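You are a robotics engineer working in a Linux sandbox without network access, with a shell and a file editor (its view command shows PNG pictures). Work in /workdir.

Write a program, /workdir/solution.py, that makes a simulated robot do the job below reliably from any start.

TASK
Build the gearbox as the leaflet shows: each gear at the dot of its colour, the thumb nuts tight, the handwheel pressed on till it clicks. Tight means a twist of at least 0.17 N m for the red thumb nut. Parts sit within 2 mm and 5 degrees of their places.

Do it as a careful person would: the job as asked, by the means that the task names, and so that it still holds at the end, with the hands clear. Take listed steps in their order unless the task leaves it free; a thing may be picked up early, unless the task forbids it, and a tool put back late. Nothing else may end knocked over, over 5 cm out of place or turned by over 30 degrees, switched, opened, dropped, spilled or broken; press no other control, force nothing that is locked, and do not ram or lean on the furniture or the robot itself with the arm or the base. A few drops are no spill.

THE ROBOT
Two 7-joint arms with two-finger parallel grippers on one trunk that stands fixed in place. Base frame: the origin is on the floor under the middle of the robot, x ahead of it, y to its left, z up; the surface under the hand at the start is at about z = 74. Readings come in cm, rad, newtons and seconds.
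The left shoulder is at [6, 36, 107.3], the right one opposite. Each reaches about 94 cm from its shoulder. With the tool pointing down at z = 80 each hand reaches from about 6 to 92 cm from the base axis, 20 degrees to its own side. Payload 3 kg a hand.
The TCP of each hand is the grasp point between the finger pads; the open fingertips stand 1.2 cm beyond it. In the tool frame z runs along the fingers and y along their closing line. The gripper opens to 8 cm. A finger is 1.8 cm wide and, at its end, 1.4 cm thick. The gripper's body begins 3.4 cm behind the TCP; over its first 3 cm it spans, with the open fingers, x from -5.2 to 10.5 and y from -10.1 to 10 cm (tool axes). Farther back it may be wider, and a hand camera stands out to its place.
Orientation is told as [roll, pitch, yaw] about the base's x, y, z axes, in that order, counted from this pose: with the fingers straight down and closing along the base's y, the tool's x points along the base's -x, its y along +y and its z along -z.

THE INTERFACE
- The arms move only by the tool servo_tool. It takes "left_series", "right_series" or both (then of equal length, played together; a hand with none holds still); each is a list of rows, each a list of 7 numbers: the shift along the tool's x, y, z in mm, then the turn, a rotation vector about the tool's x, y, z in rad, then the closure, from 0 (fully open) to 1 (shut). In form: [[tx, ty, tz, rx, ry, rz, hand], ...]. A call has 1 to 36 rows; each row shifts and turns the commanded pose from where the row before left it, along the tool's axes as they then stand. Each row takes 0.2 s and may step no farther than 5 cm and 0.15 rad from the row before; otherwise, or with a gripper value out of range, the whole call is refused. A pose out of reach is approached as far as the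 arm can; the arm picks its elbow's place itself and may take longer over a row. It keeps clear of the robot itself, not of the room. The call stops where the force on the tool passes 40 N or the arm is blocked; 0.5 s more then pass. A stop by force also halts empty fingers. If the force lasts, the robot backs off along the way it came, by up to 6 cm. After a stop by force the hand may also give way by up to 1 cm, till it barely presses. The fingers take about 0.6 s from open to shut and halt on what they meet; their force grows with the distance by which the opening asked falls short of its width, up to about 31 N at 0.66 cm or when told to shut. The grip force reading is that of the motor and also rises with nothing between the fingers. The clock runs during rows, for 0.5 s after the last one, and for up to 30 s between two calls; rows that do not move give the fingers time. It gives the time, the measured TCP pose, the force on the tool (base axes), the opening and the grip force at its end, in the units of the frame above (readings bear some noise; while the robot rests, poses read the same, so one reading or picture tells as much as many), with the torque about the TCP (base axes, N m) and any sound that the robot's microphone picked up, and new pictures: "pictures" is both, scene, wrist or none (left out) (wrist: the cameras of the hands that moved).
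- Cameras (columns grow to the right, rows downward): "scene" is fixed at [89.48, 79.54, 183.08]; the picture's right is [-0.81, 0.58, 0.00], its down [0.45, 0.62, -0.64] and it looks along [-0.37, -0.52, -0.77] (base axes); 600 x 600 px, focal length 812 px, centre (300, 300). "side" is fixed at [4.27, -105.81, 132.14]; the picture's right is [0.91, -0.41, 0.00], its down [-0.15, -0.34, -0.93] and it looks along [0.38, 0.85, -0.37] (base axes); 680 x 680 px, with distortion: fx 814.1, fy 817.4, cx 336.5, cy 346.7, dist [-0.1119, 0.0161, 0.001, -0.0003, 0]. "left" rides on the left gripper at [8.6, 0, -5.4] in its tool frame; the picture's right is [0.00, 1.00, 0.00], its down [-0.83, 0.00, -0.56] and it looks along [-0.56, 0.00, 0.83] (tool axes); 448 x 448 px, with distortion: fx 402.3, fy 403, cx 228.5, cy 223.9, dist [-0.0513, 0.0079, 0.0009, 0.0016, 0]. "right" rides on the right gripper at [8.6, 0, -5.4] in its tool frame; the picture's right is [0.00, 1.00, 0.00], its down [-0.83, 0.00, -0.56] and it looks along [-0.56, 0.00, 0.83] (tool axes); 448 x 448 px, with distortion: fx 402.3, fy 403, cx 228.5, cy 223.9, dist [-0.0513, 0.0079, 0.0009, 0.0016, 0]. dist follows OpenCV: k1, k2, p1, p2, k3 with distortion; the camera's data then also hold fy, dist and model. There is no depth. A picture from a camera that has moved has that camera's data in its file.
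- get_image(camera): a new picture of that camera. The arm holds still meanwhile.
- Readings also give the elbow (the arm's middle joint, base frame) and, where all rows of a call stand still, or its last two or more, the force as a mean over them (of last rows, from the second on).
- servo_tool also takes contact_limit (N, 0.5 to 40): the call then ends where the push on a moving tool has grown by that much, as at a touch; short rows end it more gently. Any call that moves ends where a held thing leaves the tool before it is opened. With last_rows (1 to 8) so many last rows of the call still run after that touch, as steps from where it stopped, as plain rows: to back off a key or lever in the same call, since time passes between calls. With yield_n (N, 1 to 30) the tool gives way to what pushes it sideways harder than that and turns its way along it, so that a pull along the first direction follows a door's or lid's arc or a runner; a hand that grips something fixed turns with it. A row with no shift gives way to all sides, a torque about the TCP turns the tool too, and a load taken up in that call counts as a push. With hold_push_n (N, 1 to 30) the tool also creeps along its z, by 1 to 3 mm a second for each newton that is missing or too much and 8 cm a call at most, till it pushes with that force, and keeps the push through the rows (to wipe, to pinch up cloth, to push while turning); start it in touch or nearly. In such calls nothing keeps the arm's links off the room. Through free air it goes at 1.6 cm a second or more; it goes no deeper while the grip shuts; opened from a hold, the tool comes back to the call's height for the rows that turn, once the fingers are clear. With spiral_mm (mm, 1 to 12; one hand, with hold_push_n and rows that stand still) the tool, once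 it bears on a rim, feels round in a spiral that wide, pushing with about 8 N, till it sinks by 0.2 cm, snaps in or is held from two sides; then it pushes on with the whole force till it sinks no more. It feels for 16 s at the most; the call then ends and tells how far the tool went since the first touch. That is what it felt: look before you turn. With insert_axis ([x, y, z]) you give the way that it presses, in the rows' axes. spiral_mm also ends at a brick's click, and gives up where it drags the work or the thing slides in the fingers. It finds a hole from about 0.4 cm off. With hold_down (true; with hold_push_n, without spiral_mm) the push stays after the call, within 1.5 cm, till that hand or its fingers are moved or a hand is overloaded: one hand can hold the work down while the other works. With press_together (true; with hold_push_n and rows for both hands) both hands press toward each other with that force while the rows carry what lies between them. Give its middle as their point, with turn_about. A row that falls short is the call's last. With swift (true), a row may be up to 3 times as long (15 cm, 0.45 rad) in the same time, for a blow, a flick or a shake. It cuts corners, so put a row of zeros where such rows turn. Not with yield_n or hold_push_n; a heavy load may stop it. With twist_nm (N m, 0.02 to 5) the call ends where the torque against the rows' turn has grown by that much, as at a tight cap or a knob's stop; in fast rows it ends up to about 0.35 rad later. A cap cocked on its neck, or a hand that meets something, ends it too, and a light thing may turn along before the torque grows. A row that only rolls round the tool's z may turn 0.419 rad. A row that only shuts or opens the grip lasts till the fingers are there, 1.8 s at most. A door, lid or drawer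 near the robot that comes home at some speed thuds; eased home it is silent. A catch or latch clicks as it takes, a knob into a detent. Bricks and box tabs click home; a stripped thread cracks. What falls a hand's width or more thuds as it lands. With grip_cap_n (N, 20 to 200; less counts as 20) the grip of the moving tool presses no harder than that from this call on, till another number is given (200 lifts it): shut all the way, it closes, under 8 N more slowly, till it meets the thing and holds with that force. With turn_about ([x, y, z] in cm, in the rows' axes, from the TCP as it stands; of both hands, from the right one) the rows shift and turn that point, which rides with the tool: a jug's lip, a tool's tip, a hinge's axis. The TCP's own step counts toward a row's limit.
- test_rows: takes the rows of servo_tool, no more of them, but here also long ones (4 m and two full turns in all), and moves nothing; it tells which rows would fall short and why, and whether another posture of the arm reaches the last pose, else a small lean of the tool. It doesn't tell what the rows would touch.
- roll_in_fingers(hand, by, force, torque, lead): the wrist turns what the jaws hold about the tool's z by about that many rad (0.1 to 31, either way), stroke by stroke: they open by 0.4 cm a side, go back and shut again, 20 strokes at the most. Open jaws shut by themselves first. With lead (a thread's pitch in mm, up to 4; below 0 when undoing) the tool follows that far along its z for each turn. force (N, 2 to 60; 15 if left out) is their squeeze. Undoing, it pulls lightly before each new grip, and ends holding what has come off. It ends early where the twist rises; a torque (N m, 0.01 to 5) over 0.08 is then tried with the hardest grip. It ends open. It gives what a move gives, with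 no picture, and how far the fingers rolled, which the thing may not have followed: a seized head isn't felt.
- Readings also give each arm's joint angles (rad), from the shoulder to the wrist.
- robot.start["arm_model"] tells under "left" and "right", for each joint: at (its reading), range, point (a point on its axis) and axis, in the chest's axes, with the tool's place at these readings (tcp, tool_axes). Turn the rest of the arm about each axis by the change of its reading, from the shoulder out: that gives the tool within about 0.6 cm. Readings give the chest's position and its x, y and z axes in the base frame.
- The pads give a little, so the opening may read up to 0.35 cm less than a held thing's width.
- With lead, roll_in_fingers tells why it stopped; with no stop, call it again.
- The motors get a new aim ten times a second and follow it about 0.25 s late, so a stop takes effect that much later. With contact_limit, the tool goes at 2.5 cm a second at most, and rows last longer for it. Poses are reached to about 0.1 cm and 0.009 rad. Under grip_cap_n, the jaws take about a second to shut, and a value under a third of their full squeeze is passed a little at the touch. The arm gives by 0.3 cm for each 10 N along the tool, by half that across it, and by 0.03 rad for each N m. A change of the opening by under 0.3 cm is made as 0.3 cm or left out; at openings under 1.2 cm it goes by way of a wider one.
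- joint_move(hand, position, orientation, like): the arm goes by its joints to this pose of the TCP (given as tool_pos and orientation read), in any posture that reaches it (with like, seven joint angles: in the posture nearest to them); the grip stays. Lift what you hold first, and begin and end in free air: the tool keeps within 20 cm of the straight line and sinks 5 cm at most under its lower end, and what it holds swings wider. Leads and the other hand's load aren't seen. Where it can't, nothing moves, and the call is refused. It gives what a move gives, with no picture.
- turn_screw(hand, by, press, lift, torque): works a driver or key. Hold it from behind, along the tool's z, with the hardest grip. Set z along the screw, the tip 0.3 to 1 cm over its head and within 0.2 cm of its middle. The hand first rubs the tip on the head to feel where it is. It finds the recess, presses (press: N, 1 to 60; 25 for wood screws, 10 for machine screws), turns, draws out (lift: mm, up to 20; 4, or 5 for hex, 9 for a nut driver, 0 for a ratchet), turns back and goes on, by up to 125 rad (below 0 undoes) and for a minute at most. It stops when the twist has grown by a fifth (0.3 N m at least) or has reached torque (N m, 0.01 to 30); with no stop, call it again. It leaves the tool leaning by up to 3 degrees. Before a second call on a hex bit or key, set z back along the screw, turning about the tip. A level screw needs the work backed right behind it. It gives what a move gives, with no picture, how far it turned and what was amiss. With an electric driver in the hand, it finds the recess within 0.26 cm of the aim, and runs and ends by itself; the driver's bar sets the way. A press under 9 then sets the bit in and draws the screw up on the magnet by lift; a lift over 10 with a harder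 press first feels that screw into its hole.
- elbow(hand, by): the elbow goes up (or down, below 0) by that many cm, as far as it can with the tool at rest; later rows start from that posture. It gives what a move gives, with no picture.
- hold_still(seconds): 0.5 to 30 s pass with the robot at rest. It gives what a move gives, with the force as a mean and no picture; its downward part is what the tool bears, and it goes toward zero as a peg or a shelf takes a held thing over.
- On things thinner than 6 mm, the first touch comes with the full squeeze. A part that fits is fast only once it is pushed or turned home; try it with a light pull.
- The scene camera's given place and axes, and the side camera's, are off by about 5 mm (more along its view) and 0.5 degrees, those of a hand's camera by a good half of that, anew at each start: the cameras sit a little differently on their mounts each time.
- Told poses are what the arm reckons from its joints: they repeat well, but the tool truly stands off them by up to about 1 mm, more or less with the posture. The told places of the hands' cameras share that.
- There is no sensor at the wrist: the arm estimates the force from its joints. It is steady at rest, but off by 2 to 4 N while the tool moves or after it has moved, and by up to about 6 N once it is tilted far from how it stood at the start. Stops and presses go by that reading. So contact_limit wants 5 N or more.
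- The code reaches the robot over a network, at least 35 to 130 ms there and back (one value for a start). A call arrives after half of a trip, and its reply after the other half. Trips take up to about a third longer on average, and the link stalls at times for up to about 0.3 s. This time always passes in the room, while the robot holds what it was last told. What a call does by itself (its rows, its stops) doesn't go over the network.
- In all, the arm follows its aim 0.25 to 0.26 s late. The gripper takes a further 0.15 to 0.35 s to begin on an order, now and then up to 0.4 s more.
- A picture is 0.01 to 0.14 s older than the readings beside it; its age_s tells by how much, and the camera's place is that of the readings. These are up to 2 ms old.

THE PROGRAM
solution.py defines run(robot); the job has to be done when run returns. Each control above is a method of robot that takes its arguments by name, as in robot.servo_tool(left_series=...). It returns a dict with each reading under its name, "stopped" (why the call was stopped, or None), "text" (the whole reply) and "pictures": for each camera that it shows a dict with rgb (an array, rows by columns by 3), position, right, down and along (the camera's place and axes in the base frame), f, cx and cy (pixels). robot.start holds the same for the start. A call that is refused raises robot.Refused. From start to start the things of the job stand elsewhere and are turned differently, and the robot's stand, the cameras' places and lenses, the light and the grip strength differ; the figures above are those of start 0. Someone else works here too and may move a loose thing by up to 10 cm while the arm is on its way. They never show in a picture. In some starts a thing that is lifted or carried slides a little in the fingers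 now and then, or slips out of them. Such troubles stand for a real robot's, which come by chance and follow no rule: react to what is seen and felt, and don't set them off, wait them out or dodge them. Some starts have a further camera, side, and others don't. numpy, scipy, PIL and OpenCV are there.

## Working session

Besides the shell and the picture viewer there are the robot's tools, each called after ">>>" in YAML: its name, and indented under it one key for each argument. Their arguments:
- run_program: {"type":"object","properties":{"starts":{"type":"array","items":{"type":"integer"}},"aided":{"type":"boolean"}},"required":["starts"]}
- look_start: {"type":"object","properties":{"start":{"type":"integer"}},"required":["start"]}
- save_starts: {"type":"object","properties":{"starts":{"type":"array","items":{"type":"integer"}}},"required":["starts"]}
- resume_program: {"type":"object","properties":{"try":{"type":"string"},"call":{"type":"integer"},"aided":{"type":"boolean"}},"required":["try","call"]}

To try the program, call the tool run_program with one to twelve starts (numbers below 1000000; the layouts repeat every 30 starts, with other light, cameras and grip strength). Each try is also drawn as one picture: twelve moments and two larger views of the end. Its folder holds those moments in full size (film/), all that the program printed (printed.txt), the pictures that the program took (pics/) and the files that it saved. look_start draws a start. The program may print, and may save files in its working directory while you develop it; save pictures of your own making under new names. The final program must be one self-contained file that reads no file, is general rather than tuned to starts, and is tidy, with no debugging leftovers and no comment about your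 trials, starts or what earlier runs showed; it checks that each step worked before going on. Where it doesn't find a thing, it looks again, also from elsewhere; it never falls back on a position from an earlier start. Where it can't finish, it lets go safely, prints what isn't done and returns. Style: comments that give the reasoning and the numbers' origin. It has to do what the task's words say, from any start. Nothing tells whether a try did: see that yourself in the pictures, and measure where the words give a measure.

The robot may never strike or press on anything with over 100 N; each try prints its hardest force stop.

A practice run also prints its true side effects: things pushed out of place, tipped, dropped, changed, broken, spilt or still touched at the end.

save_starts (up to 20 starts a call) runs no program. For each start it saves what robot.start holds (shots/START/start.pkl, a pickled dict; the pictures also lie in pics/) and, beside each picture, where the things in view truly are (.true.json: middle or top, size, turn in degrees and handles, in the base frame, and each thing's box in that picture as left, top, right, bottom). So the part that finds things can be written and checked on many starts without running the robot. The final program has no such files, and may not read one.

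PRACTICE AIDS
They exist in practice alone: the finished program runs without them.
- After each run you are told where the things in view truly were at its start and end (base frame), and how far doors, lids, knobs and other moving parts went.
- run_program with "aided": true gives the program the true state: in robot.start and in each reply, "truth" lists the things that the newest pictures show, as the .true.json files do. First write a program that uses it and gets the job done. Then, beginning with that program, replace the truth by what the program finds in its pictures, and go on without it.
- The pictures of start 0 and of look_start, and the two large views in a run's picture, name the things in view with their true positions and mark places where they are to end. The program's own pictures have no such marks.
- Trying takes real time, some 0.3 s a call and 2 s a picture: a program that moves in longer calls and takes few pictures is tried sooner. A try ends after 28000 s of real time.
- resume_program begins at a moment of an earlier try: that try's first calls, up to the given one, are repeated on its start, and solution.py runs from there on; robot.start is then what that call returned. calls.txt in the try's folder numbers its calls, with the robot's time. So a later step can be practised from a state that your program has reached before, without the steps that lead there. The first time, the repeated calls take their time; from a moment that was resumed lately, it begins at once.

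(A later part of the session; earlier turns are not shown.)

```bash
cd /workdir && cat src/20_view.py src/25_find.py
```

```text
# ---------------------------------------------------------------- pictures

# Colours are told apart in the plane (log R/G, log B/G), which shade hardly changes.
# Each camera's cast is taken out by moving the bench's wood to WOOD; greys then lie at 0.
WOOD = np.array([0.15, -0.28])
PAINTS = {  # hue from, hue to (degrees in that plane), least strength
    "red": (-20, 25, 0.45), "seal": (-22, 35, 0.33), "blue": (100, 155, 0.33),
    "teal": (160, 196, 0.33), "green": (198, 245, 0.33), "yellow": (255, 288, 0.80),
    "orange": (296, 338, 0.80)}
FINE = 3  # silhouettes are drawn this many times finer than the pixels


def chroma_of(rgb):
    soft = np.log(cv2.GaussianBlur(rgb.astype(np.float32), (0, 0), 0.7) + 8)
    return soft[..., [0, 2]] - soft[..., 1:2]


def sample(image, pixels):
    """Bilinear values at a two-dimensional array of pixel positions."""
    return cv2.remap(image, pixels.astype(np.float32), None, cv2.INTER_LINEAR)


class Eye:
    """A hand camera: its pose in the tool's frame and the colour it sees the bench in."""

    def __init__(self, picture, tool):
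        axes = np.array([picture[name] for name in ("right", "down", "along")]).T
        self.mount = inverse(tool) @ pose(picture["position"], turn(turn_of(axes)))
        self.wood = WOOD

    def balance(self, views):
        """Takes the commonest woody colour in views of the bench for its wood."""
        seen = np.concatenate([chroma_of(view.rgb)[::4, ::4].reshape(-1, 2) for view in views])
        self.wood = np.median(seen[norm(seen - WOOD, axis=1) < 0.2], 0)


class View:
    """One picture, with the tool's pose and the jaws' opening at that moment."""

    def __init__(self, eye, picture, tool, opening):
        self.eye, self.tool, self.opening = eye, tool, opening
        self.base = None  # the base's pose, once known
        self.rgb = np.asarray(picture["rgb"])
        self.focal = np.array([picture["f"], picture.get("fy", picture["f"])])
        self.centre = np.array([picture["cx"], picture["cy"]])
        self.lens = np.array(picture.get("dist", np.zeros(5)), float)
        self.size = np.array(self.rgb.shape[1::-1])
        self.masks, self.labelled = {}, {}

    @property
    def camera(self):
        return self.tool @ self.eye.mount

    def seen_from(self, frame):
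        """The same picture with another frame for the world."""
        view = copy(self)
        view.tool = inverse(frame) @ self.tool
        view.base = None if self.base is None else inverse(frame) @ self.base
        return view

    def past(self, shape, T):
        """The same picture less what a thing in the foreground hides."""
        view, hidden = copy(self), self.footprint(shape, T, next(iter(shape.prisms)))
        view.clear = self.clear * (cv2.dilate(hidden.astype(np.uint8), np.ones((9, 9))) == 0)
        return view

    def bend(self, local):
        """Pixels of points given in the camera's own frame."""
        flat = local[..., :2] / np.maximum(local[..., 2:], 0.5)
        x, y = np.moveaxis(np.clip(flat, -8, 8), -1, 0)
        k1, k2, p1, p2, k3 = self.lens
        r = np.minimum(x * x + y * y, 1.0)  # the lens model only holds within the picture
        gain = 1 + r * (k1 + r * (k2 + r * k3))
        return np.stack([x * gain + 2 * p1 * x * y + p2 * (r + 2 * x * x),
                         y * gain + 2 * p2 * x * y + p1 * (r + 2 * y * y)],
                        -1) * self.focal + self.centre

    def project(self, points):
        return self.bend(apply(inverse(self.camera), points))

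    def ray(self, pixel):
        flat = (np.asarray(pixel, float) - self.centre) / self.focal
        straight = cv2.undistortPoints(flat.reshape(1, 1, 2), np.eye(3), self.lens)
        return self.camera[:3, :3] @ unit(np.r_[straight.ravel(), 1])

    def hit(self, pixel, height):
        """Where a pixel's ray meets a level plane."""
        origin, ray = self.camera[:3, 3], self.ray(pixel)
        return origin + ray * (height - origin[2]) / min(ray[2], -0.02)

    @cached_property
    def clear(self):
        """1 where the picture shows the room: off the border and the fingers."""
        free = np.zeros(self.rgb.shape[:2], np.uint8)
        free[3:-3, 3:-3] = 1
        for low, high in finger_boxes(self.opening):
            corners = np.array(list(product(*zip(low - 0.08, high + 0.08))))
            pixels = self.project(apply(self.tool, corners)).astype(np.int32)
            cv2.fillConvexPoly(free, cv2.convexHull(pixels), 0)
        return free

    def sees(self, pixels):
        return sample(self.clear, np.reshape(pixels, (-1, 1, 2))).ravel() > 0

    def mask(self, colour):
        """How surely each pixel has that colour, from 0 to 1."""
        if colour == "white" and colour not in self.masks:
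            self.masks[colour] = self.mask("grey") * self.brighter_than_base()
        if colour not in self.masks:
            a, b = np.moveaxis(chroma_of(self.rgb) - self.eye.wood + WOOD, -1, 0)
            toward_wood = (a * WOOD[0] + b * WOOD[1]) / (WOOD @ WOOD)  # grey 0, bench 1
            if colour in PAINTS:
                first, last, least = PAINTS[colour]
                hue = (np.degrees(np.arctan2(b, a)) - first) % 360
                sure = (hue < last - first) * (0.5 + (np.hypot(a, b) - least) / 0.2)
            else:
                plain = np.hypot(a - toward_wood * WOOD[0], b - toward_wood * WOOD[1]) < 0.16
                low, high = {"grey": (-1.0, 0.55), "bench": (0.55, 1.3), "rack": (1.3, 2.6)}[colour]
                sure = plain * (0.5 + np.minimum(toward_wood - low, high - toward_wood) / 0.3)
            self.masks[colour] = np.clip(sure, 0, 1).astype(np.float32)
        return self.masks[colour]

    def brighter_than_base(self):
        """1 off the base; on it, how surely a pixel is lighter than the base's dark grey."""
        sure = np.ones(self.rgb.shape[:2], np.float32)
        region = None if self.base is None else self.footprint(BASE, self.base, "grey")
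        if region is not None and np.sum(region & (self.mask("grey") > 0.5)) > 200:
            light = cv2.GaussianBlur(self.rgb.mean(2), (0, 0), 0.7)
            dark = np.median(light[region & (self.mask("grey") > 0.5)])
            region = cv2.dilate(region.astype(np.uint8), np.ones((7, 7))) > 0
            sure[region] = np.clip((light[region] / dark - 1.15) / 0.4, 0, 1)
        return sure

    def patches(self, colour):
        """The connected patches of a colour: label picture, areas and centres (0 is none)."""
        if colour not in self.labelled:
            solid = (self.mask(colour) > 0.5) * self.clear
            _, labels, stats, centres = cv2.connectedComponentsWithStats(solid)
            self.labelled[colour] = labels.astype(np.uint16), stats[:, 4], centres
        return self.labelled[colour]

    def silhouette(self, shape, T, colour):
        """Draws a shape at pose T. Gives the fine canvas and its corner pixel, or None."""
        to_camera = inverse(self.camera) @ T
        drawn = [[self.bend(apply(to_camera, ring)) for ring in prism]
                 for prism in shape.prisms[colour]]
        every = np.concatenate([ring.reshape(-1, 2) for prism in drawn for ring in prism])
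        corner = np.maximum(np.floor(every.min(0)) - 2, 0)
        extent = np.minimum(every.max(0) + 3, self.size) - corner
        if extent.min() < 3:
            return None
        canvas = np.zeros((extent[::-1] * FINE).astype(int), np.uint8)
        for prism in drawn:
            rings = [np.round((ring - corner) * FINE * 16).astype(np.int32) for ring in prism]
            for end in range(len(rings[0])):
                cv2.fillPoly(canvas, [ring[end] for ring in rings], 1, shift=4)
            for ring in rings if len(rings[0]) == 2 else ():
                beside = np.roll(ring, 1, axis=1)
                for wall in np.stack([ring[0], ring[1], beside[1], beside[0]], 1):
                    cv2.fillConvexPoly(canvas, wall, 1, shift=4)
        insert = shape.facing_insert(inverse(to_camera)[:3, 3])
        if len(insert):
            ring = (self.bend(apply(to_camera, insert)) - corner) * FINE * 16
            cv2.fillPoly(canvas, [np.round(ring).astype(np.int32)], 0, shift=4)
        return canvas, corner

    def footprint(self, shape, T, colour):
        """The pixels off the fingers that a shape covers."""
        drawn, drawing = np.zeros(self.clear.shape, bool), self.silhouette(shape, T, colour)
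        if drawing:
            coarse, (u, v) = drawing[0][::FINE, ::FINE], drawing[1].astype(int)
            drawn[v:v + coarse.shape[0], u:u + coarse.shape[1]] = coarse
        return drawn & (self.clear > 0)

    def outline(self, shape, T, colour):
        """The visible silhouette: pixels, outward normals and the part's points there."""
        drawing = self.silhouette(shape, T, colour)
        pixels, normals = [np.zeros((0, 2))], [np.zeros((0, 2))]
        if drawing:
            contours = cv2.findContours(drawing[0], cv2.RETR_LIST, cv2.CHAIN_APPROX_NONE)[0]
            step = max(2 * FINE, sum(map(len, contours)) // 300)
            for line in (c[:, 0] for c in contours if len(c) > 6 * FINE):
                along = (np.roll(line, -4, 0) - np.roll(line, 4, 0))[::step]
                pixels.append(line[::step] / FINE + drawing[1])
                normals.append(unit(np.c_[-along[:, 1], along[:, 0]].astype(float)))
        pixels, normals = np.concatenate(pixels), np.concatenate(normals)
        if len(pixels):
            shown = self.sees(pixels + 2 * normals) & self.sees(pixels - 2 * normals)
            pixels, normals = pixels[shown], normals[shown]
        own = np.r_[shape.walls[colour], shape.facing_insert((inverse(T) @ self.camera)[:3, 3])]
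        return pixels, normals, own[cKDTree(self.project(apply(T, own))).query(pixels)[1]]

    def edges(self, colour, pixels, normals, reach):
        """How far out along each normal the colour ends (px), and whether it does."""
        steps = np.arange(-reach - 2, reach + 2) + 0.5
        profile = sample(self.mask(colour), pixels[:, None] + steps[:, None] * normals[:, None])
        pairs = (profile[:, 1:] + profile[:, :-1]) / 2
        drop, offsets = pairs[:, :-2] - pairs[:, 2:], np.arange(-reach, reach + 1.0)
        best = np.argmax(drop - 0.3 * np.abs(offsets) / reach, 1)
        found, offset = drop[np.arange(len(best)), best] > 0.45, offsets[best]
        # To a fraction of a pixel: where the two sides' colours are mixed half and half.
        # Mere darkening of the outer colour counts little, as shadows lie along edges.
        steps = offset[:, None] + np.linspace(-2.25, 2.25, 10)
        strip = sample(self.rgb, pixels[:, None] + steps[..., None] * normals[:, None]) * 1.0
        inner, outer = strip[:, :2].mean(1), strip[:, -2:].mean(1)
        change = inner - outer
        gauge = change - 0.85 * unit(outer) * np.sum(change * unit(outer), 1, keepdims=True)
        share = np.einsum("nsc,nc->ns", strip - outer[:, None], gauge)
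        share /= np.maximum(np.sum(change * gauge, 1, keepdims=True), 1.0)
        return offset - 2.5 + 0.5 * np.clip(share, 0, 1).sum(1), found


# ---------------------------------------------------------------- fitting shapes to pictures

def nudged(T, step, pivot):
    """T shifted by step[:3] and turned by step[3:] about one of its points (base axes)."""
    centre = apply(T, pivot)
    return pose(centre + step[:3], turn(step[3:])) @ pose(-centre) @ T


def fit(shape, T, views, spread, reaches=(12, 8, 5, 3, 2, 2), mount_spread=None):
    """Moves pose T till the shape's outline lies on the colour edges of all the views.

    spread tells how far T may be off in each of its six ways. Edges are sought ever
    nearer (reaches, px), so that hidden stretches drop out. The shape may be 1.5 % off
    in size and blur may swell it by 0.4 px; else either would be taken for nearness.
    With mount_spread the camera's place on the hand is fitted as well.
    """
    if not views:
        return T
    eye = views[0].eye
    first_mount = eye.mount
    scale = np.r_[spread, np.zeros(6) if mount_spread is None else mount_spread]
    x = np.zeros(12)  # the change so far, in units of scale

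    def state(x):
        step = x * scale
        return nudged(T, step[:6], shape.middle), first_mount @ pose(step[6:9], turn(step[9:]))

    for reach in reaches:
        now = state(x)
        trials = [state(x + 1e-3 * way) for way in np.eye(12)[scale > 0]]
        trials.append((now[0] @ pose(-15e-6 * shape.middle, np.eye(3) * (1 + 15e-6)), now[1]))
        slopes, misses = [], []
        for view, colour in product(views, shape.prisms):
            pixels, normals, own = view.outline(shape, now[0], colour)
            if len(pixels) < 4:
                continue
            offset, found = view.edges(colour, pixels, normals, reach)
            spots = np.array([view.bend(apply(inverse(view.tool @ mount) @ part, own))
                              for part, mount in [now] + trials])
            slopes.append(np.sum((spots[1:] - spots[0]) * normals, -1).T[found] / 1e-3)
            misses.append(offset[found])
        if not slopes:
            break
        slopes, misses = np.concatenate(slopes), np.concatenate(misses)
        slopes = np.c_[slopes, np.full(len(slopes), 0.4)]
        step = np.zeros(slopes.shape[1])
        for _ in range(4):  # Tukey's weights; neighbouring points share their errors
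            off = (misses - slopes @ step) / (reach + 1.0)
            weight = np.clip(1 - off ** 2, 0, 1) ** 2 / (0.5 * reach) ** 2
            step = np.linalg.solve(slopes.T @ (slopes * weight[:, None]) + np.eye(len(step)),
                                   slopes.T @ (misses * weight) - np.r_[x[scale > 0], 0, 0])
        x[scale > 0] += step[:-2]
        eye.mount = state(x)[1]
    return state(x)[0]


def match(shape, T, views, slack=1.0):
    """The share of the outline in view that has a colour edge within about slack px."""
    marks = [np.zeros(0)]
    for view, colour in product(views, shape.prisms):
        pixels, normals, _ = view.outline(shape, T, colour)
        if len(pixels) >= 4:
            offset, found = view.edges(colour, pixels, normals, int(2 * slack + 1))
            marks.append(found * np.exp(-0.5 * (offset / slack) ** 2))
    marks = np.concatenate(marks)
    return marks.sum() / max(len(marks), 12)


def overlap(shape, T, views):
    """Common area of the silhouette and the coloured patches it lies on, over their union."""
    common = either = 0
    for view, colour in product(views, shape.prisms):
        drawn = view.footprint(shape, T, colour)
        labels, areas = view.patches(colour)[:2]
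        under = np.bincount(labels[drawn], minlength=len(areas))[1:]
        common += under.sum()
        # A patch that runs on into something else costs half the silhouette at most.
        either += drawn.sum() + min((areas[1:] - under)[under > 0].sum(), drawn.sum() / 2)
    return common / max(either, 1)

# ---------------------------------------------------------------- finding things

FREE = [0.6, 0.6, 0.6, 0.2, 0.2, 0.3]  # spreads for fit(): any way,
LEVEL = [0.6, 0.6, 0.6, 0, 0, 0.3]  # and staying upright
LIKELY = 0.58  # real parts have a likeness of 0.7 to 0.95, look-alikes of 0.5 at most


def showing(views, point, most=4):
    """The nearest views that have a point well inside the picture."""
    around = np.array([[0, 0], [14, 0], [-14, 0], [0, 14], [0, -14]])
    views = [view for view in views if view.sees(view.project(point) + around).all()]
    return sorted(views, key=lambda view: norm(view.camera[:3, 3] - point))[:most]


def spots_of(view, colour, area, height):
    """Centre pixels of the patches that would have that area (cm2) at that height."""
    _, areas, centres = view.patches(colour)
    for size, centre in zip(areas[1:], centres[1:]):
        if size > 12:
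            local = apply(inverse(view.camera), view.hit(centre, height))
            if area[0] < size * local[2] ** 3 / norm(local) / view.focal.prod() < area[1]:
                yield centre


def find_base(views):
    """The base's pose from its three dots in a row, or None."""
    best, height = (None, 0), BENCH_Z + BLOCK_TOP
    for view in views:
        dots = [[view.hit(p, height) for p in spots_of(view, colour, (0.2, 1.3), height)]
                for colour in POCKETS]
        for blue, yellow, orange in product(*dots):
            if abs(norm(orange - blue) - 7.7) < 0.7 and norm(blue + orange - 2 * yellow) < 0.6:
                T = upright(yellow, heading(orange - blue)) @ pose([0, -3.6, -BLOCK_TOP])
                near = showing(views, yellow)
                T = fit(DOTS, T, near, LEVEL, (8, 5, 3))
                best = max(best, (T, match(DOTS, T, near, 3) * len(near)), key=lambda b: b[1])
    return best[0]


def sightings(kind, views):
    """Points over the bench where rays to patches of a kind's colour and size cross."""
    rays = [(view.camera[:3, 3], view.ray(centre)) for view in views
            for centre in spots_of(view, kind.colour, kind.area, BENCH_Z + 2)]
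    crossings = []
    for (a, u), (b, v) in combinations(rays, 2):
        if norm(a - b) > 3 and u @ v < 0.995:
            s, t = np.linalg.lstsq(np.c_[u, -v], b - a, rcond=None)[0]
            gap, point = norm(a + s * u - b - t * v), (a + s * u + b + t * v) / 2
            if gap < 0.5 + 0.25 * kind.shape.radius and -1 < point[2] - BENCH_Z < 9:
                crossings.append(point)
    while crossings:
        near = norm(np.array(crossings)[:, None] - crossings, axis=2) < 0.7 * kind.shape.radius
        group = near[near.sum(1).argmax()]
        yield np.median(np.array(crossings)[group], 0)
        crossings = [point for point, used in zip(crossings, group) if not used]


def polish(kind, T, views, spread=FREE):
    """Fits a nearly right pose, trying each phase of the teeth or lobes."""
    pitch = 2 * np.pi / kind.order if kind.order > 2 else 0
    poses = [fit(kind.shape, T @ upright([0, 0, 0], pitch * share), views, spread, (4, 3, 2, 2))
             for share in ((0, 1 / 3, -1 / 3) if pitch else (0,))]
    return max(poses, key=lambda T: match(kind.shape, T, views))


def likeness(kind, T, views):
    return (overlap(kind.shape, T, views) + match(kind.shape, T, views, 1.5)) / 2


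def recognise(kind, point, views):
    """The pose of a part whose middle is near point, however it lies, and its likeness."""
    shape, guesses = kind.shape, []
    spins = np.arange(0, 360 / kind.order, 18) if kind.order in (1, 2) else [0]
    for lean in kind.leans:
        ways = np.arange(0, 360, 45) if lean % 180 else [0]
        for way, spin in product(ways, spins[::4] if lean % 180 else spins):
            axes = turn(UP * rad(way)) @ turn(EY * rad(lean)) @ turn(UP * rad(spin))
            guesses.append(pose(point, axes) @ pose(-shape.middle))
    guesses.sort(key=lambda T: -overlap(shape, T, views[:2]))
    # Standing up and standing on its head look much alike, so both always get a full fit.
    plain = [next((T for T in guesses if T[2, 2] * sign > 0.99), None) for sign in (1, -1)]
    tried = [T for T in plain if T is not None] + [T for T in guesses if abs(T[2, 2]) < 0.99][:4]
    reach = int(np.clip(3 * shape.radius, 8, 24))
    spread = LEVEL if kind is BEARING else np.multiply(FREE, [2, 2, 2, 1, 1, 1])
    poses = [fit(shape, T, views, spread, (reach, reach, reach // 2, 4)) for T in tried]

    def merit(T):  # where outlines leave a doubt, it lies in a way that it can rest in
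        odd = np.abs(lean_of(T) - rad(kind.leans)).min() > rad(20) and kind is not SPACER
        return likeness(kind, T, views) - 0.05 * odd

    poses = [polish(kind, T, views, spread) for T in sorted(poses, key=merit)[-2:]]
    best = max(poses, key=merit)
    if kind is SPACER and best[2, 2] < 0:  # its two ends are alike
        best = best @ pose(2 * shape.middle, turn(EX * np.pi))
    if lean_of(best) < rad(2 if kind is PLATE else 5):
        best = fit(shape, straightened(best, shape.middle), views, LEVEL, (3, 2, 2))
    return best, likeness(kind, best, views)


def find_parts(kind, views, allowed, known=()):
    """Further parts of a kind at places that pass allowed(point), the likeliest first."""
    scores = {}

    def new(point):
        return all(norm(point - other.middle) > 1.2 for other in [*known, *scores])

    for point in filter(allowed, sightings(kind, views)):
        near = showing(views, point, 3)
        if len(near) > 1 and new(point):
            T, score = recognise(kind, point, near)
            sunk = BENCH_Z - apply(T, kind.shape.cloud)[:, 2].min()  # far views tell height poorly
            thing = Thing(kind.shape, raised(T, max(sunk, 0)), kind)
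            if score > LIKELY and new(thing.middle):
                scores[thing] = score
    return sorted(scores, key=scores.get, reverse=True)


def straightened(T, pivot):
    return nudged(T, np.r_[0, 0, 0, swing(T[:3, 2], UP)], pivot)


class Plan:
    """The views' colour masks laid over a level plane, nearer views counting more."""

    CELL = 0.25

    def __init__(self, views, height):
        self.corner = np.array([10, -80, height])
        self.points = self.corner + self.CELL * np.moveaxis(np.mgrid[:420, :640, :1], 0, -1)[:, :, 0]
        pixels = [view.project(self.points).astype(np.float32) for view in views]
        weights = [sample(view.clear, p) / norm(self.points - view.camera[:3, 3], axis=-1) ** 4
                   for view, p in zip(views, pixels)]
        self.share = {colour: np.float32(sum(
            sample(view.mask(colour), p) * w for view, p, w in zip(views, pixels, weights))
            / (sum(weights) + 1e-12)) for colour in ("bench", "rack", "grey")}
        self.seen = sum(weights) > 0

    def cells(self, points):
        index = np.round((np.asarray(points) - self.corner)[..., :2] / self.CELL).astype(int)
        return tuple(np.moveaxis(np.clip(index, 0, np.array(self.points.shape[:2]) - 1), -1, 0))

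    def search(self, layer, ring, yaws):
        """The pose at which a ring holds most of a layer and has least of it just outside."""
        half = int(norm(ring, axis=1).max() / self.CELL) + 6
        best = (-np.inf, None)
        for yaw in yaws:
            inside = np.zeros((2 * half + 1,) * 2, np.uint8)
            turned = ring @ turn(UP * yaw)[:2, :2].T / self.CELL + half
            cv2.fillPoly(inside, [np.round(turned[:, ::-1]).astype(np.int32)], 1)
            outside = cv2.dilate(inside, np.ones((11, 11))) - inside
            score = cv2.filter2D(layer, -1, inside / inside.sum() - outside / outside.sum(),
                                 borderType=cv2.BORDER_CONSTANT)
            place = self.points[np.unravel_index(score.argmax(), score.shape)]
            best = max(best, (score.max(), upright([*place[:2], BENCH_Z], yaw)), key=lambda b: b[0])
        return best


def find_moved_base(views, old):
    """Where the base's grey outline is now; gears may hide its dots by then."""
    plan = Plan(views, BENCH_Z + 1)
    layer = plan.share["grey"] + 1 - plan.share["bench"] - plan.share["rack"]
    layer[norm((plan.points - old[:3, 3])[..., :2], axis=-1) > 26] = 0
    T = plan.search(layer, FLANGE, heading(old[:, 0]) + rad(np.arange(-45, 46, 3)))[1]
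    return fit(BASE, T, showing(views, T[:3, 3]), [1, 1, 0, 0, 0, 0.1], (12, 8, 5, 3))


def find_racks(views):
    """The wooden racks that the parts came on; they are darker than the bench."""
    plan = Plan(views, BENCH_Z + RACK_TOP / 2)
    covered = plan.seen * np.clip(1 - sum(plan.share.values()), 0, 1)  # parts may hide a rack
    layer, yaws = plan.share["rack"] + 0.6 * covered, rad(np.arange(0, 180, 5))
    rings = {shape: shape.prisms["rack"][0][0][0, :, :2] for shape in RACKS}
    while rings:  # the best fit first, as a small rack also fits into a large one
        score, T, shape = max(((*plan.search(layer, ring, yaws), shape)
                               for shape, ring in rings.items()), key=lambda found: found[0])
        if score < 0.25:
            return
        T = fit(shape, T, showing(views, T[:3, 3]), [1, 1, 0, 0, 0, 0.1], (8, 5, 3, 2))
        local = apply(inverse(T), plan.points)
        layer[(np.abs(local[..., :2]) < rings.pop(shape).max(0) + 0.5).all(-1)] = 0
        yield Thing(shape, T)


def find_leaflet(views, base):
    """The leaflet, by its lower edge: a grey band 42 cm long with bench before it."""
    plan = Plan(views, BENCH_Z + 0.3)
    layer = cv2.morphologyEx(plan.share["grey"], cv2.MORPH_OPEN, np.ones((5, 5)))
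    local = apply(inverse(base), plan.points)
    layer[(np.abs(local[..., :2]) < [11.5, 5.9]).all(-1) | (plan.points[..., 0] < base[0, 3])] = 0
    before = np.roll(plan.share["bench"], 6, axis=0)  # 1.5 cm nearer to the robot
    score, T = plan.search(layer * before, mirrored([(0.6, 21)]), rad(np.arange(-40, 41, 2)))
    if score < 0.25:
        return None
    T = T @ pose([-0.6, 0, 0]) @ LEAFLET_SLOPE
    T = fit(LEAFLET, T, showing(views, T[:3, 3]), [1, 1, 0, 0, 0, 0.03], (12, 8, 5, 3))
    return Thing(LEAFLET, T)
```

```bash
cd /workdir && cat src/30_arm.py src/40_bench.py
```

```text
# ---------------------------------------------------------------- the arms

class Trouble(Exception):
    """A step did not work; the text says what was seen or felt."""


class Link:
    """Calls the robot's controls, keeps the latest readings and listens for a click."""

    def __init__(self, robot):
        self.robot, self.readings, self.clicked = robot, robot.start, False

    def call(self, control, **arguments):
        self.readings = getattr(self.robot, control)(**arguments)
        self.clicked |= any("heard" in line and ("snap" in line or "click" in line)
                            for line in self.readings["text"].splitlines())
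        return self.readings


def tool_axes(yaw, pitch=0.0):
    """Fingers down, camera behind them as seen along yaw; pitch lifts the camera."""
    return turn(UP * yaw) @ turn(EY * pitch) @ DOWN


class Arm:
    def __init__(self, link, name):
        self.link, self.name, self.side = link, name, 1 if name == "left" else -1
        start = link.readings
        model = start["arm_model"][name]
        chest = pose(start["chest position"], np.array(start["chest axes"]).T)
        self.first_joints, self.limits = np.array(model["at"]), np.array(model["range"])
        self.pivots = apply(chest, model["point"])
        self.axes = unit(np.array(model["axis"]) @ chest[:3, :3].T)
        self.first_tool = chest @ pose(model["tcp"], np.array(model["tool_axes"]).T)
        self.eye = Eye(start["pictures"][name], self.tool)
        self.closure, self.level = 0.0, BENCH_Z  # level: the bench's height as this arm sees it
        self.load, self.grasp = None, None  # the thing it holds, and its pose in the tool

    def reading(self, what):
        return np.array(self.link.readings[f"{self.name}_{what}"], float)

    @property
    def tool(self):
        axes = Rotation.from_euler("xyz", self.reading("orientation")).as_matrix() @ DOWN
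        return pose(self.reading("tool_pos"), axes)

    @property
    def opening(self):
        return float(self.reading("grip_width"))

    def bearing_to(self, point):
        return heading(point - self.pivots[0])

    def forward(self, joints):
        """The tool's pose at these joint angles, with the joints' pivots and axes."""
        T, pivots, axes = np.eye(4), [], []
        for pivot, axis, angle in zip(self.pivots, self.axes, joints - self.first_joints):
            pivots.append(apply(T, pivot))
            axes.append(T[:3, :3] @ axis)
            spin = turn(axis * angle)
            T = T @ pose(pivot - spin @ pivot, spin)
        return T @ self.first_tool, np.array(pivots), np.array(axes)

    def solve(self, T):
        """Joint angles for a tool pose with the elbow straight up; None if out of reach."""
        way = self.bearing_to(T[:3, 3])
        level = turn(swing(T[:3, 2], -UP)) @ T[:3, :3] @ DOWN
        middle = self.limits.mean(1)
        roll = middle[6] + wrap(self.side * (heading(level[:, 0]) - way) - middle[6])
        joints = np.array([-self.side * way, 0.4, 0, 1.8, 0, 0.94, roll])
        for _ in range(20):
            now, pivots, axes = self.forward(joints)
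            miss = np.r_[(T[:3, 3] - now[:3, 3]) / 50, turn_of(T[:3, :3] @ now[:3, :3].T)]
            if np.abs(miss).max() < 2e-4:
                return joints if self.room_in(joints) > 0.05 else None
            slopes = np.vstack([np.cross(axes, now[:3, 3] - pivots).T / 50, axes.T])
            slopes[:, 2] = 0  # the third joint would lean the elbow
            step = np.linalg.solve(slopes.T @ slopes + 1e-4 * np.eye(7), slopes.T @ miss)
            joints = joints + step * min(1, 0.4 / np.abs(step).max())
        return None

    def room_in(self, joints):
        """How far the joints are from their limits. A nearly straight elbow counts as one."""
        return min(np.min(joints - self.limits[:, 0]), np.min(self.limits[:, 1] - joints),
                   joints[3] - 0.62)

    def rows(self, *poses, step=2.5):
        """Rows that lead the tool in straight lines through the poses."""
        rows, last = [], self.tool
        for goal in poses:
            first, shift = last, goal[:3, 3] - last[:3, 3]
            spin = turn_of(goal[:3, :3] @ last[:3, :3].T)
            count = int(max(norm(shift) / step, norm(spin) / 0.12)) + 1
            for share in np.arange(1, count + 1) / count:
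                now = pose(first[:3, 3] + share * shift, turn(share * spin) @ first[:3, :3])
                change, last = inverse(last) @ now, now
                rows.append([*10 * change[:3, 3], *turn_of(change[:3, :3]), self.closure])
        return rows

    def still(self, count):
        return [[0.0] * 6 + [self.closure]] * count

    def servo(self, rows, **options):
        """Plays rows; gives the reason if they were stopped."""
        for first in range(0, len(rows), 36):
            series = {f"{self.name}_series": np.array(rows[first:first + 36], float).tolist()}
            stopped = self.link.call("servo_tool", **series, **options)["stopped"]
            if stopped:
                return stopped
        return None

    def move(self, *poses, step=2.5, **options):
        return self.servo(self.rows(*poses, step=step), **options)

    def push(self, force, over=None, rows=7, **options):
        """Presses straight down with that force, and steers the TCP over a point meanwhile.

        A loaded arm yields away from its shoulder as well as upward, by a measured
        0.009 cm for each newton. The first rows make up for that.
        """
        axes, place = self.tool[:3, :3], self.tool[:3, 3]
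        outward = unit((place - self.pivots[0]) * [1, 1, 0])
        shift = 0 if over is None else (over - place) * [1, 1, 0]
        shift = shift - 0.009 * (force - self.reading("wrist_force")[2]) * outward
        steering = [[*10 * shift @ axes / 3, 0, 0, 0, self.closure]] * 3
        return self.servo(steering + self.still(rows - 3), hold_push_n=force,
                          insert_axis=(-axes[2]).tolist(), **options)

    def feel_round(self, force, width):
        """Lets the robot search for a hole in a spiral of that width (mm)."""
        return self.servo(self.still(4), hold_push_n=force, spiral_mm=width,
                          insert_axis=(-self.tool[2, :3]).tolist())

    def jump(self, T, joints):
        """Goes by the joints, which also puts the elbow back up."""
        angles = Rotation.from_matrix(T[:3, :3] @ DOWN).as_euler("xyz")
        return self.link.call("joint_move", hand=self.name, position=T[:3, 3].tolist(),
                              orientation=angles.tolist(), like=joints.tolist())["stopped"]

    def set_jaws(self, opening, **options):
        self.closure = float(np.clip(1 - opening / 8, 0, 1))
        self.servo(self.still(1), **options)

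    def look(self):
        picture = self.link.robot.get_image(camera=self.name)["pictures"][self.name]
        return View(self.eye, picture, self.tool, self.opening)

# ---------------------------------------------------------------- the bench and ways over it

HAND_BOXES = [  # in the tool's frame: palm, the block on its back, camera, stalk, wrist
    ([-3.1, -10.2, -10.5], [3.1, 10.2, -3.4]), ([-5.3, -2.2, -8.6], [-3.0, 2.2, -3.9]),
    ([6.5, -2.2, -9.0], [10.7, 2.2, -4.1]), ([3.0, -1.2, -10.5], [8.0, 1.2, -5.5]),
    ([-6.5, -6.5, -28.0], [6.5, 6.5, -10.5])]
CORNERS = np.array(list(product((0, 1), repeat=3)))
CRUISE = BENCH_Z + 15  # a carried gear then passes over the finished gearbox


def gaps(boxes, tool, cloud, floor=BENCH_Z):
    """Each box's distance from the bench top and a cloud of points (below 0: overlap)."""
    low, high = np.array(boxes, float).transpose(1, 0, 2)[:, :, None]
    over_bench = apply(tool, low + CORNERS * (high - low))[..., 2].min(1) - floor
    local = apply(inverse(tool), cloud)
    local = local[np.all((local > low.min(0) - 3) & (local < high.max(0) + 3), axis=1)]
    outside = np.maximum(low - local, local - high)
    apart = norm(np.maximum(outside, 0), axis=2) + np.minimum(outside.max(2), 0)
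    return np.minimum(apart.min(1, initial=3.0), over_bench)


def clearance(tool, opening, cloud):
    """The room round the fingers and round the rest of the hand."""
    return gaps([*finger_boxes(opening)], tool, cloud).min(), gaps(HAND_BOXES, tool, cloud).min()


def backed(tool, distance):
    return tool @ pose([0, 0, -distance])


class Bench:
    """What is known to stand on the bench, and how the arms get about between it."""

    def __init__(self, robot):
        self.link = Link(robot)
        self.arms = [Arm(self.link, name) for name in ("left", "right")]
        self.things, self.base, self.leaflet, self.plan = [], None, None, None
        self.working = None

    def cloud(self, near=None, without=()):
        clouds = [thing.cloud for thing in self.things if thing not in without
                  and all(thing is not arm.load for arm in self.arms)]
        cloud = np.concatenate([np.zeros((0, 3)), *clouds])
        return cloud if near is None else cloud[norm((cloud - near)[:, :2], axis=1) < 24]

    def room(self, arm, tool, cloud):
        """The least gap round the hand and what it carries."""
        boxes = [*finger_boxes(arm.opening), *HAND_BOXES]
        if arm.load:
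            own = apply(arm.grasp, arm.load.shape.cloud)
            boxes.append((own.min(0), own.max(0)))
        return gaps(boxes, tool, cloud).min()

    def route(self, arm, goal):
        """Up, across by the joints, and down: the lowest such way that is clear."""
        cloud, here = self.cloud(), arm.tool
        need = min(2.0, self.room(arm, here, cloud) - 0.2, self.room(arm, goal, cloud) - 0.2)
        for height in (0, CRUISE, CRUISE + 6, CRUISE + 12, CRUISE + 19):
            top, over = (raised(T, max(0.0, height - T[2, 3])) for T in (here, goal))
            first, last = arm.solve(top) if height else arm.reading("joint angles"), arm.solve(over)
            if first is None or last is None:
                continue
            count = int(np.abs(last - first).max() / 0.05) + 2
            way = [arm.forward(joints)[0] for joints in np.linspace(first, last, count)]
            way += [raised(T, rise) for T, end in ((here, top), (goal, over))
                    for rise in np.arange(0, end[2, 3] - T[2, 3], 2.0)]
            if all(self.room(arm, T, cloud) >= need for T in way):
                return top, over, last
        raise Trouble(f"no clear way for the {arm.name} hand")

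    def travel(self, arm, goal):
        """Takes a hand through free air, after the other one has got out of the way."""
        if self.working not in (None, arm):
            self.park(self.working)
        self.working = arm
        top, over, joints = self.route(arm, goal)
        stopped = top[2, 3] > arm.tool[2, 3] + 0.2 and arm.move(top)
        stopped = stopped or self.swing_to(arm, over, joints)
        stopped = stopped or over[2, 3] > goal[2, 3] + 0.05 and arm.move(goal)
        if stopped:
            raise Trouble(f"the {arm.name} hand was stopped on its way: {stopped}")

    def swing_to(self, arm, goal, joints, splits=3):
        """A joint move; the robot refuses wide arcs, so those are made in halves."""
        try:
            return arm.jump(goal, joints)
        except self.link.robot.Refused as refusal:
            if not splits:
                raise Trouble(f"the {arm.name} arm can't go there: {refusal}") from None
        half = (arm.reading("joint angles") + joints) / 2
        return (self.swing_to(arm, arm.forward(half)[0], half, splits - 1)
                or self.swing_to(arm, goal, joints, splits - 1))

    def park(self, arm):
        self.travel(arm, pose([36, 52 * arm.side, BENCH_Z + 34], tool_axes(0)))
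        self.working = None

    # ------------------------------------------------------------ looking

    def look(self, arm):
        view = arm.look()
        view.base = self.base and self.base.pose
        return view

    @staticmethod
    def aimed(arm, point, way, slope, distance):
        """The tool's pose at which its camera looks at point, along way and down by slope."""
        along = arm.eye.mount[:3, 2]
        axes = tool_axes(way, slope - np.arcsin(along[2]))
        return pose(point - axes @ (arm.eye.mount[:3, 3] + distance * along), axes)

    def view(self, arm, point, way, slope=rad(52), distance=20.0, subject=None):
        """Takes a picture of a point, from as near the wished-for side as there is room."""
        cloud, others = self.cloud(point), self.cloud(point, [subject])
        others = others[others[:, 2] > point[2]] - point
        options = []
        for aside, steeper, farther in product((0, 20, -20, 40, -40, 65, -65), (0, 12, -12, 24),
                                               (0, 4, 9)):
            T = self.aimed(arm, point, way + rad(aside), slope + rad(steeper), distance + farther)
            sight = unit(apply(T, arm.eye.mount[:3, 3]) - point)
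            hidden = np.any(norm(np.cross(others, sight), axis=1) < 1.0) and subject is not None
            options.append((abs(aside) / 20 + abs(steeper) / 12 + farther / 4 + 3 * hidden, T))
        for _, T in sorted(options, key=lambda option: option[0]):
            if arm.solve(T) is not None and self.room(arm, T, cloud) > 2.0:
                self.travel(arm, T)
                return self.look(arm)
        raise Trouble(f"the {arm.name} camera can't get a view of {np.round(point)}")

    def sweep(self, shift=(0, 0)):
        """Overlapping pictures of the whole bench, from over the height of the leaflet."""
        views = []
        for arm, columns in zip(self.arms, ((52, 34, 16), (-38, -20, -2))):
            for number, y in enumerate(columns):
                for x in (54, 38, 22)[::-1 if number % 2 else 1]:
                    T = self.aimed(arm, np.r_[np.add([x, y], shift), BENCH_Z + 40], 0, rad(70), 0)
                    if arm.solve(T) is not None:
                        self.travel(arm, T)
                        views.append(self.look(arm))
        return views

    def survey(self):
        """Finds the fixed things, calibrates both cameras on the base, and lists the parts."""
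        for arm in self.arms:
            arm.move(raised(arm.tool, max(0.0, BENCH_Z + 34 - arm.tool[2, 3])))
        self.park(self.arms[1])
        views = self.sweep()
        for arm in self.arms:
            arm.eye.balance([view for view in views if view.eye is arm.eye])
        base = find_base(views)
        if base is None:
            views += self.sweep((8, 9))
            base = find_base(views)
        if base is None:
            raise Trouble("the base's three dots are nowhere to be seen")
        self.base, self.leaflet = Thing(BASE, base, fitted=True), find_leaflet(views, base)
        self.things = [self.base, *filter(None, [self.leaflet])]
        for arm in self.arms[::-1]:
            self.calibrate(arm)
        self.list_loose(views)

    def list_loose(self, views):
        """Puts what the views show in the place of all that was known of loose things."""
        for view in views:
            view.base = self.base.pose
        self.plan = Plan(views, BENCH_Z)
        self.things = [t for t in self.things if t.fitted or t is self.leaflet]
        self.things += find_racks(views)
        for kind in KINDS:
            self.add_parts(kind, views)

    def add_parts(self, kind, views):
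        known = [thing for thing in self.things if thing.kind is kind]
        if len(known) < kind.count:
            found = find_parts(kind, views, self.open_to_parts, known)
            self.things += found[:kind.count - len(known)]

    def take_stock(self):
        """Looks over the whole bench anew."""
        views = self.sweep()
        near = showing(views, self.base.middle)
        if match(BASE, self.base.pose, near, 3) < 0.35:
            self.shift_gearbox(find_moved_base(views, self.base.pose) @ inverse(self.base.pose))
        self.list_loose(views)

    def shift_gearbox(self, change):
        change = upright(change[:3, 3], heading(change[:, 0]))  # else rounding errors would grow
        for thing in self.things:
            if thing.fitted:
                thing.pose = change @ thing.pose

    def track_gearbox(self, arm, views):
        """Follows the base, which slides a little when pushed, by its outline or the plate's."""
        self.shift_gearbox(pose(UP * (arm.level - self.base.pose[2, 3])))
        covered = any(thing.fitted and thing.kind is PLATE for thing in self.things)
        mark, was = (PLATE_OUTLINE, PLATE_Z) if covered else (BASE, 0)
        was = raised(self.base.pose, was)
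        T = fit(mark, was, views, [0.3, 0.3, 0, 0, 0, 0.02], (14, 8, 5, 3, 2))
        if match(mark, T, views, 1.5) < 0.25:
            raise Trouble("the gearbox is not where it was")
        if not covered:  # the dots are truer than the outline
            T = fit(DOTS, T, views, [0.05, 0.05, 0, 0, 0, 0.002], (3, 2))
        self.shift_gearbox(T @ inverse(was))

    def open_to_parts(self, point):
        """False on and behind the leaflet, whose drawings have the parts' colours."""
        if self.leaflet is None:
            return True
        _, along, before = apply(inverse(self.leaflet.pose), point)
        return abs(along) > 23 or before > 1.0

    def calibrate(self, arm):
        """Finds how the camera sits on the hand, from views of the dots from all round."""
        dots = apply(self.base.pose, [0, 3.6, BLOCK_TOP])
        way, views = arm.bearing_to(dots), []
        for aside, slope, distance, offset in (
                (0, 56, 28, (-5, 6)), (0, 56, 28, (-5, -6)), (0, 36, 24, (0, 0)),
                (0, 76, 20, (0, 0)), (65, 56, 20, (3, 0)), (30, 56, 18, (-2, 0)),
                (-35, 56, 18, (2, 0)), (-80, 56, 20, (-2, 0))):
            looking = way + arm.side * rad(aside)
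            point = dots + turn(UP * looking) @ [*offset, 0]
            views.append(self.view(arm, point, looking, rad(slope), distance))
        self.base.pose = fit(DOTS, self.base.pose, views, [1, 1, 0.1, 0, 0, 0.1],
                             (14, 10, 6, 4, 3, 2, 2), [0.3, 0.3, 0.3, 0.01, 0.01, 0.01])
        arm.level = self.base.pose[2, 3]
        if match(DOTS, self.base.pose, views, 1.5) < 0.5:
            raise Trouble(f"the {arm.name} camera's pictures of the base don't agree")
```

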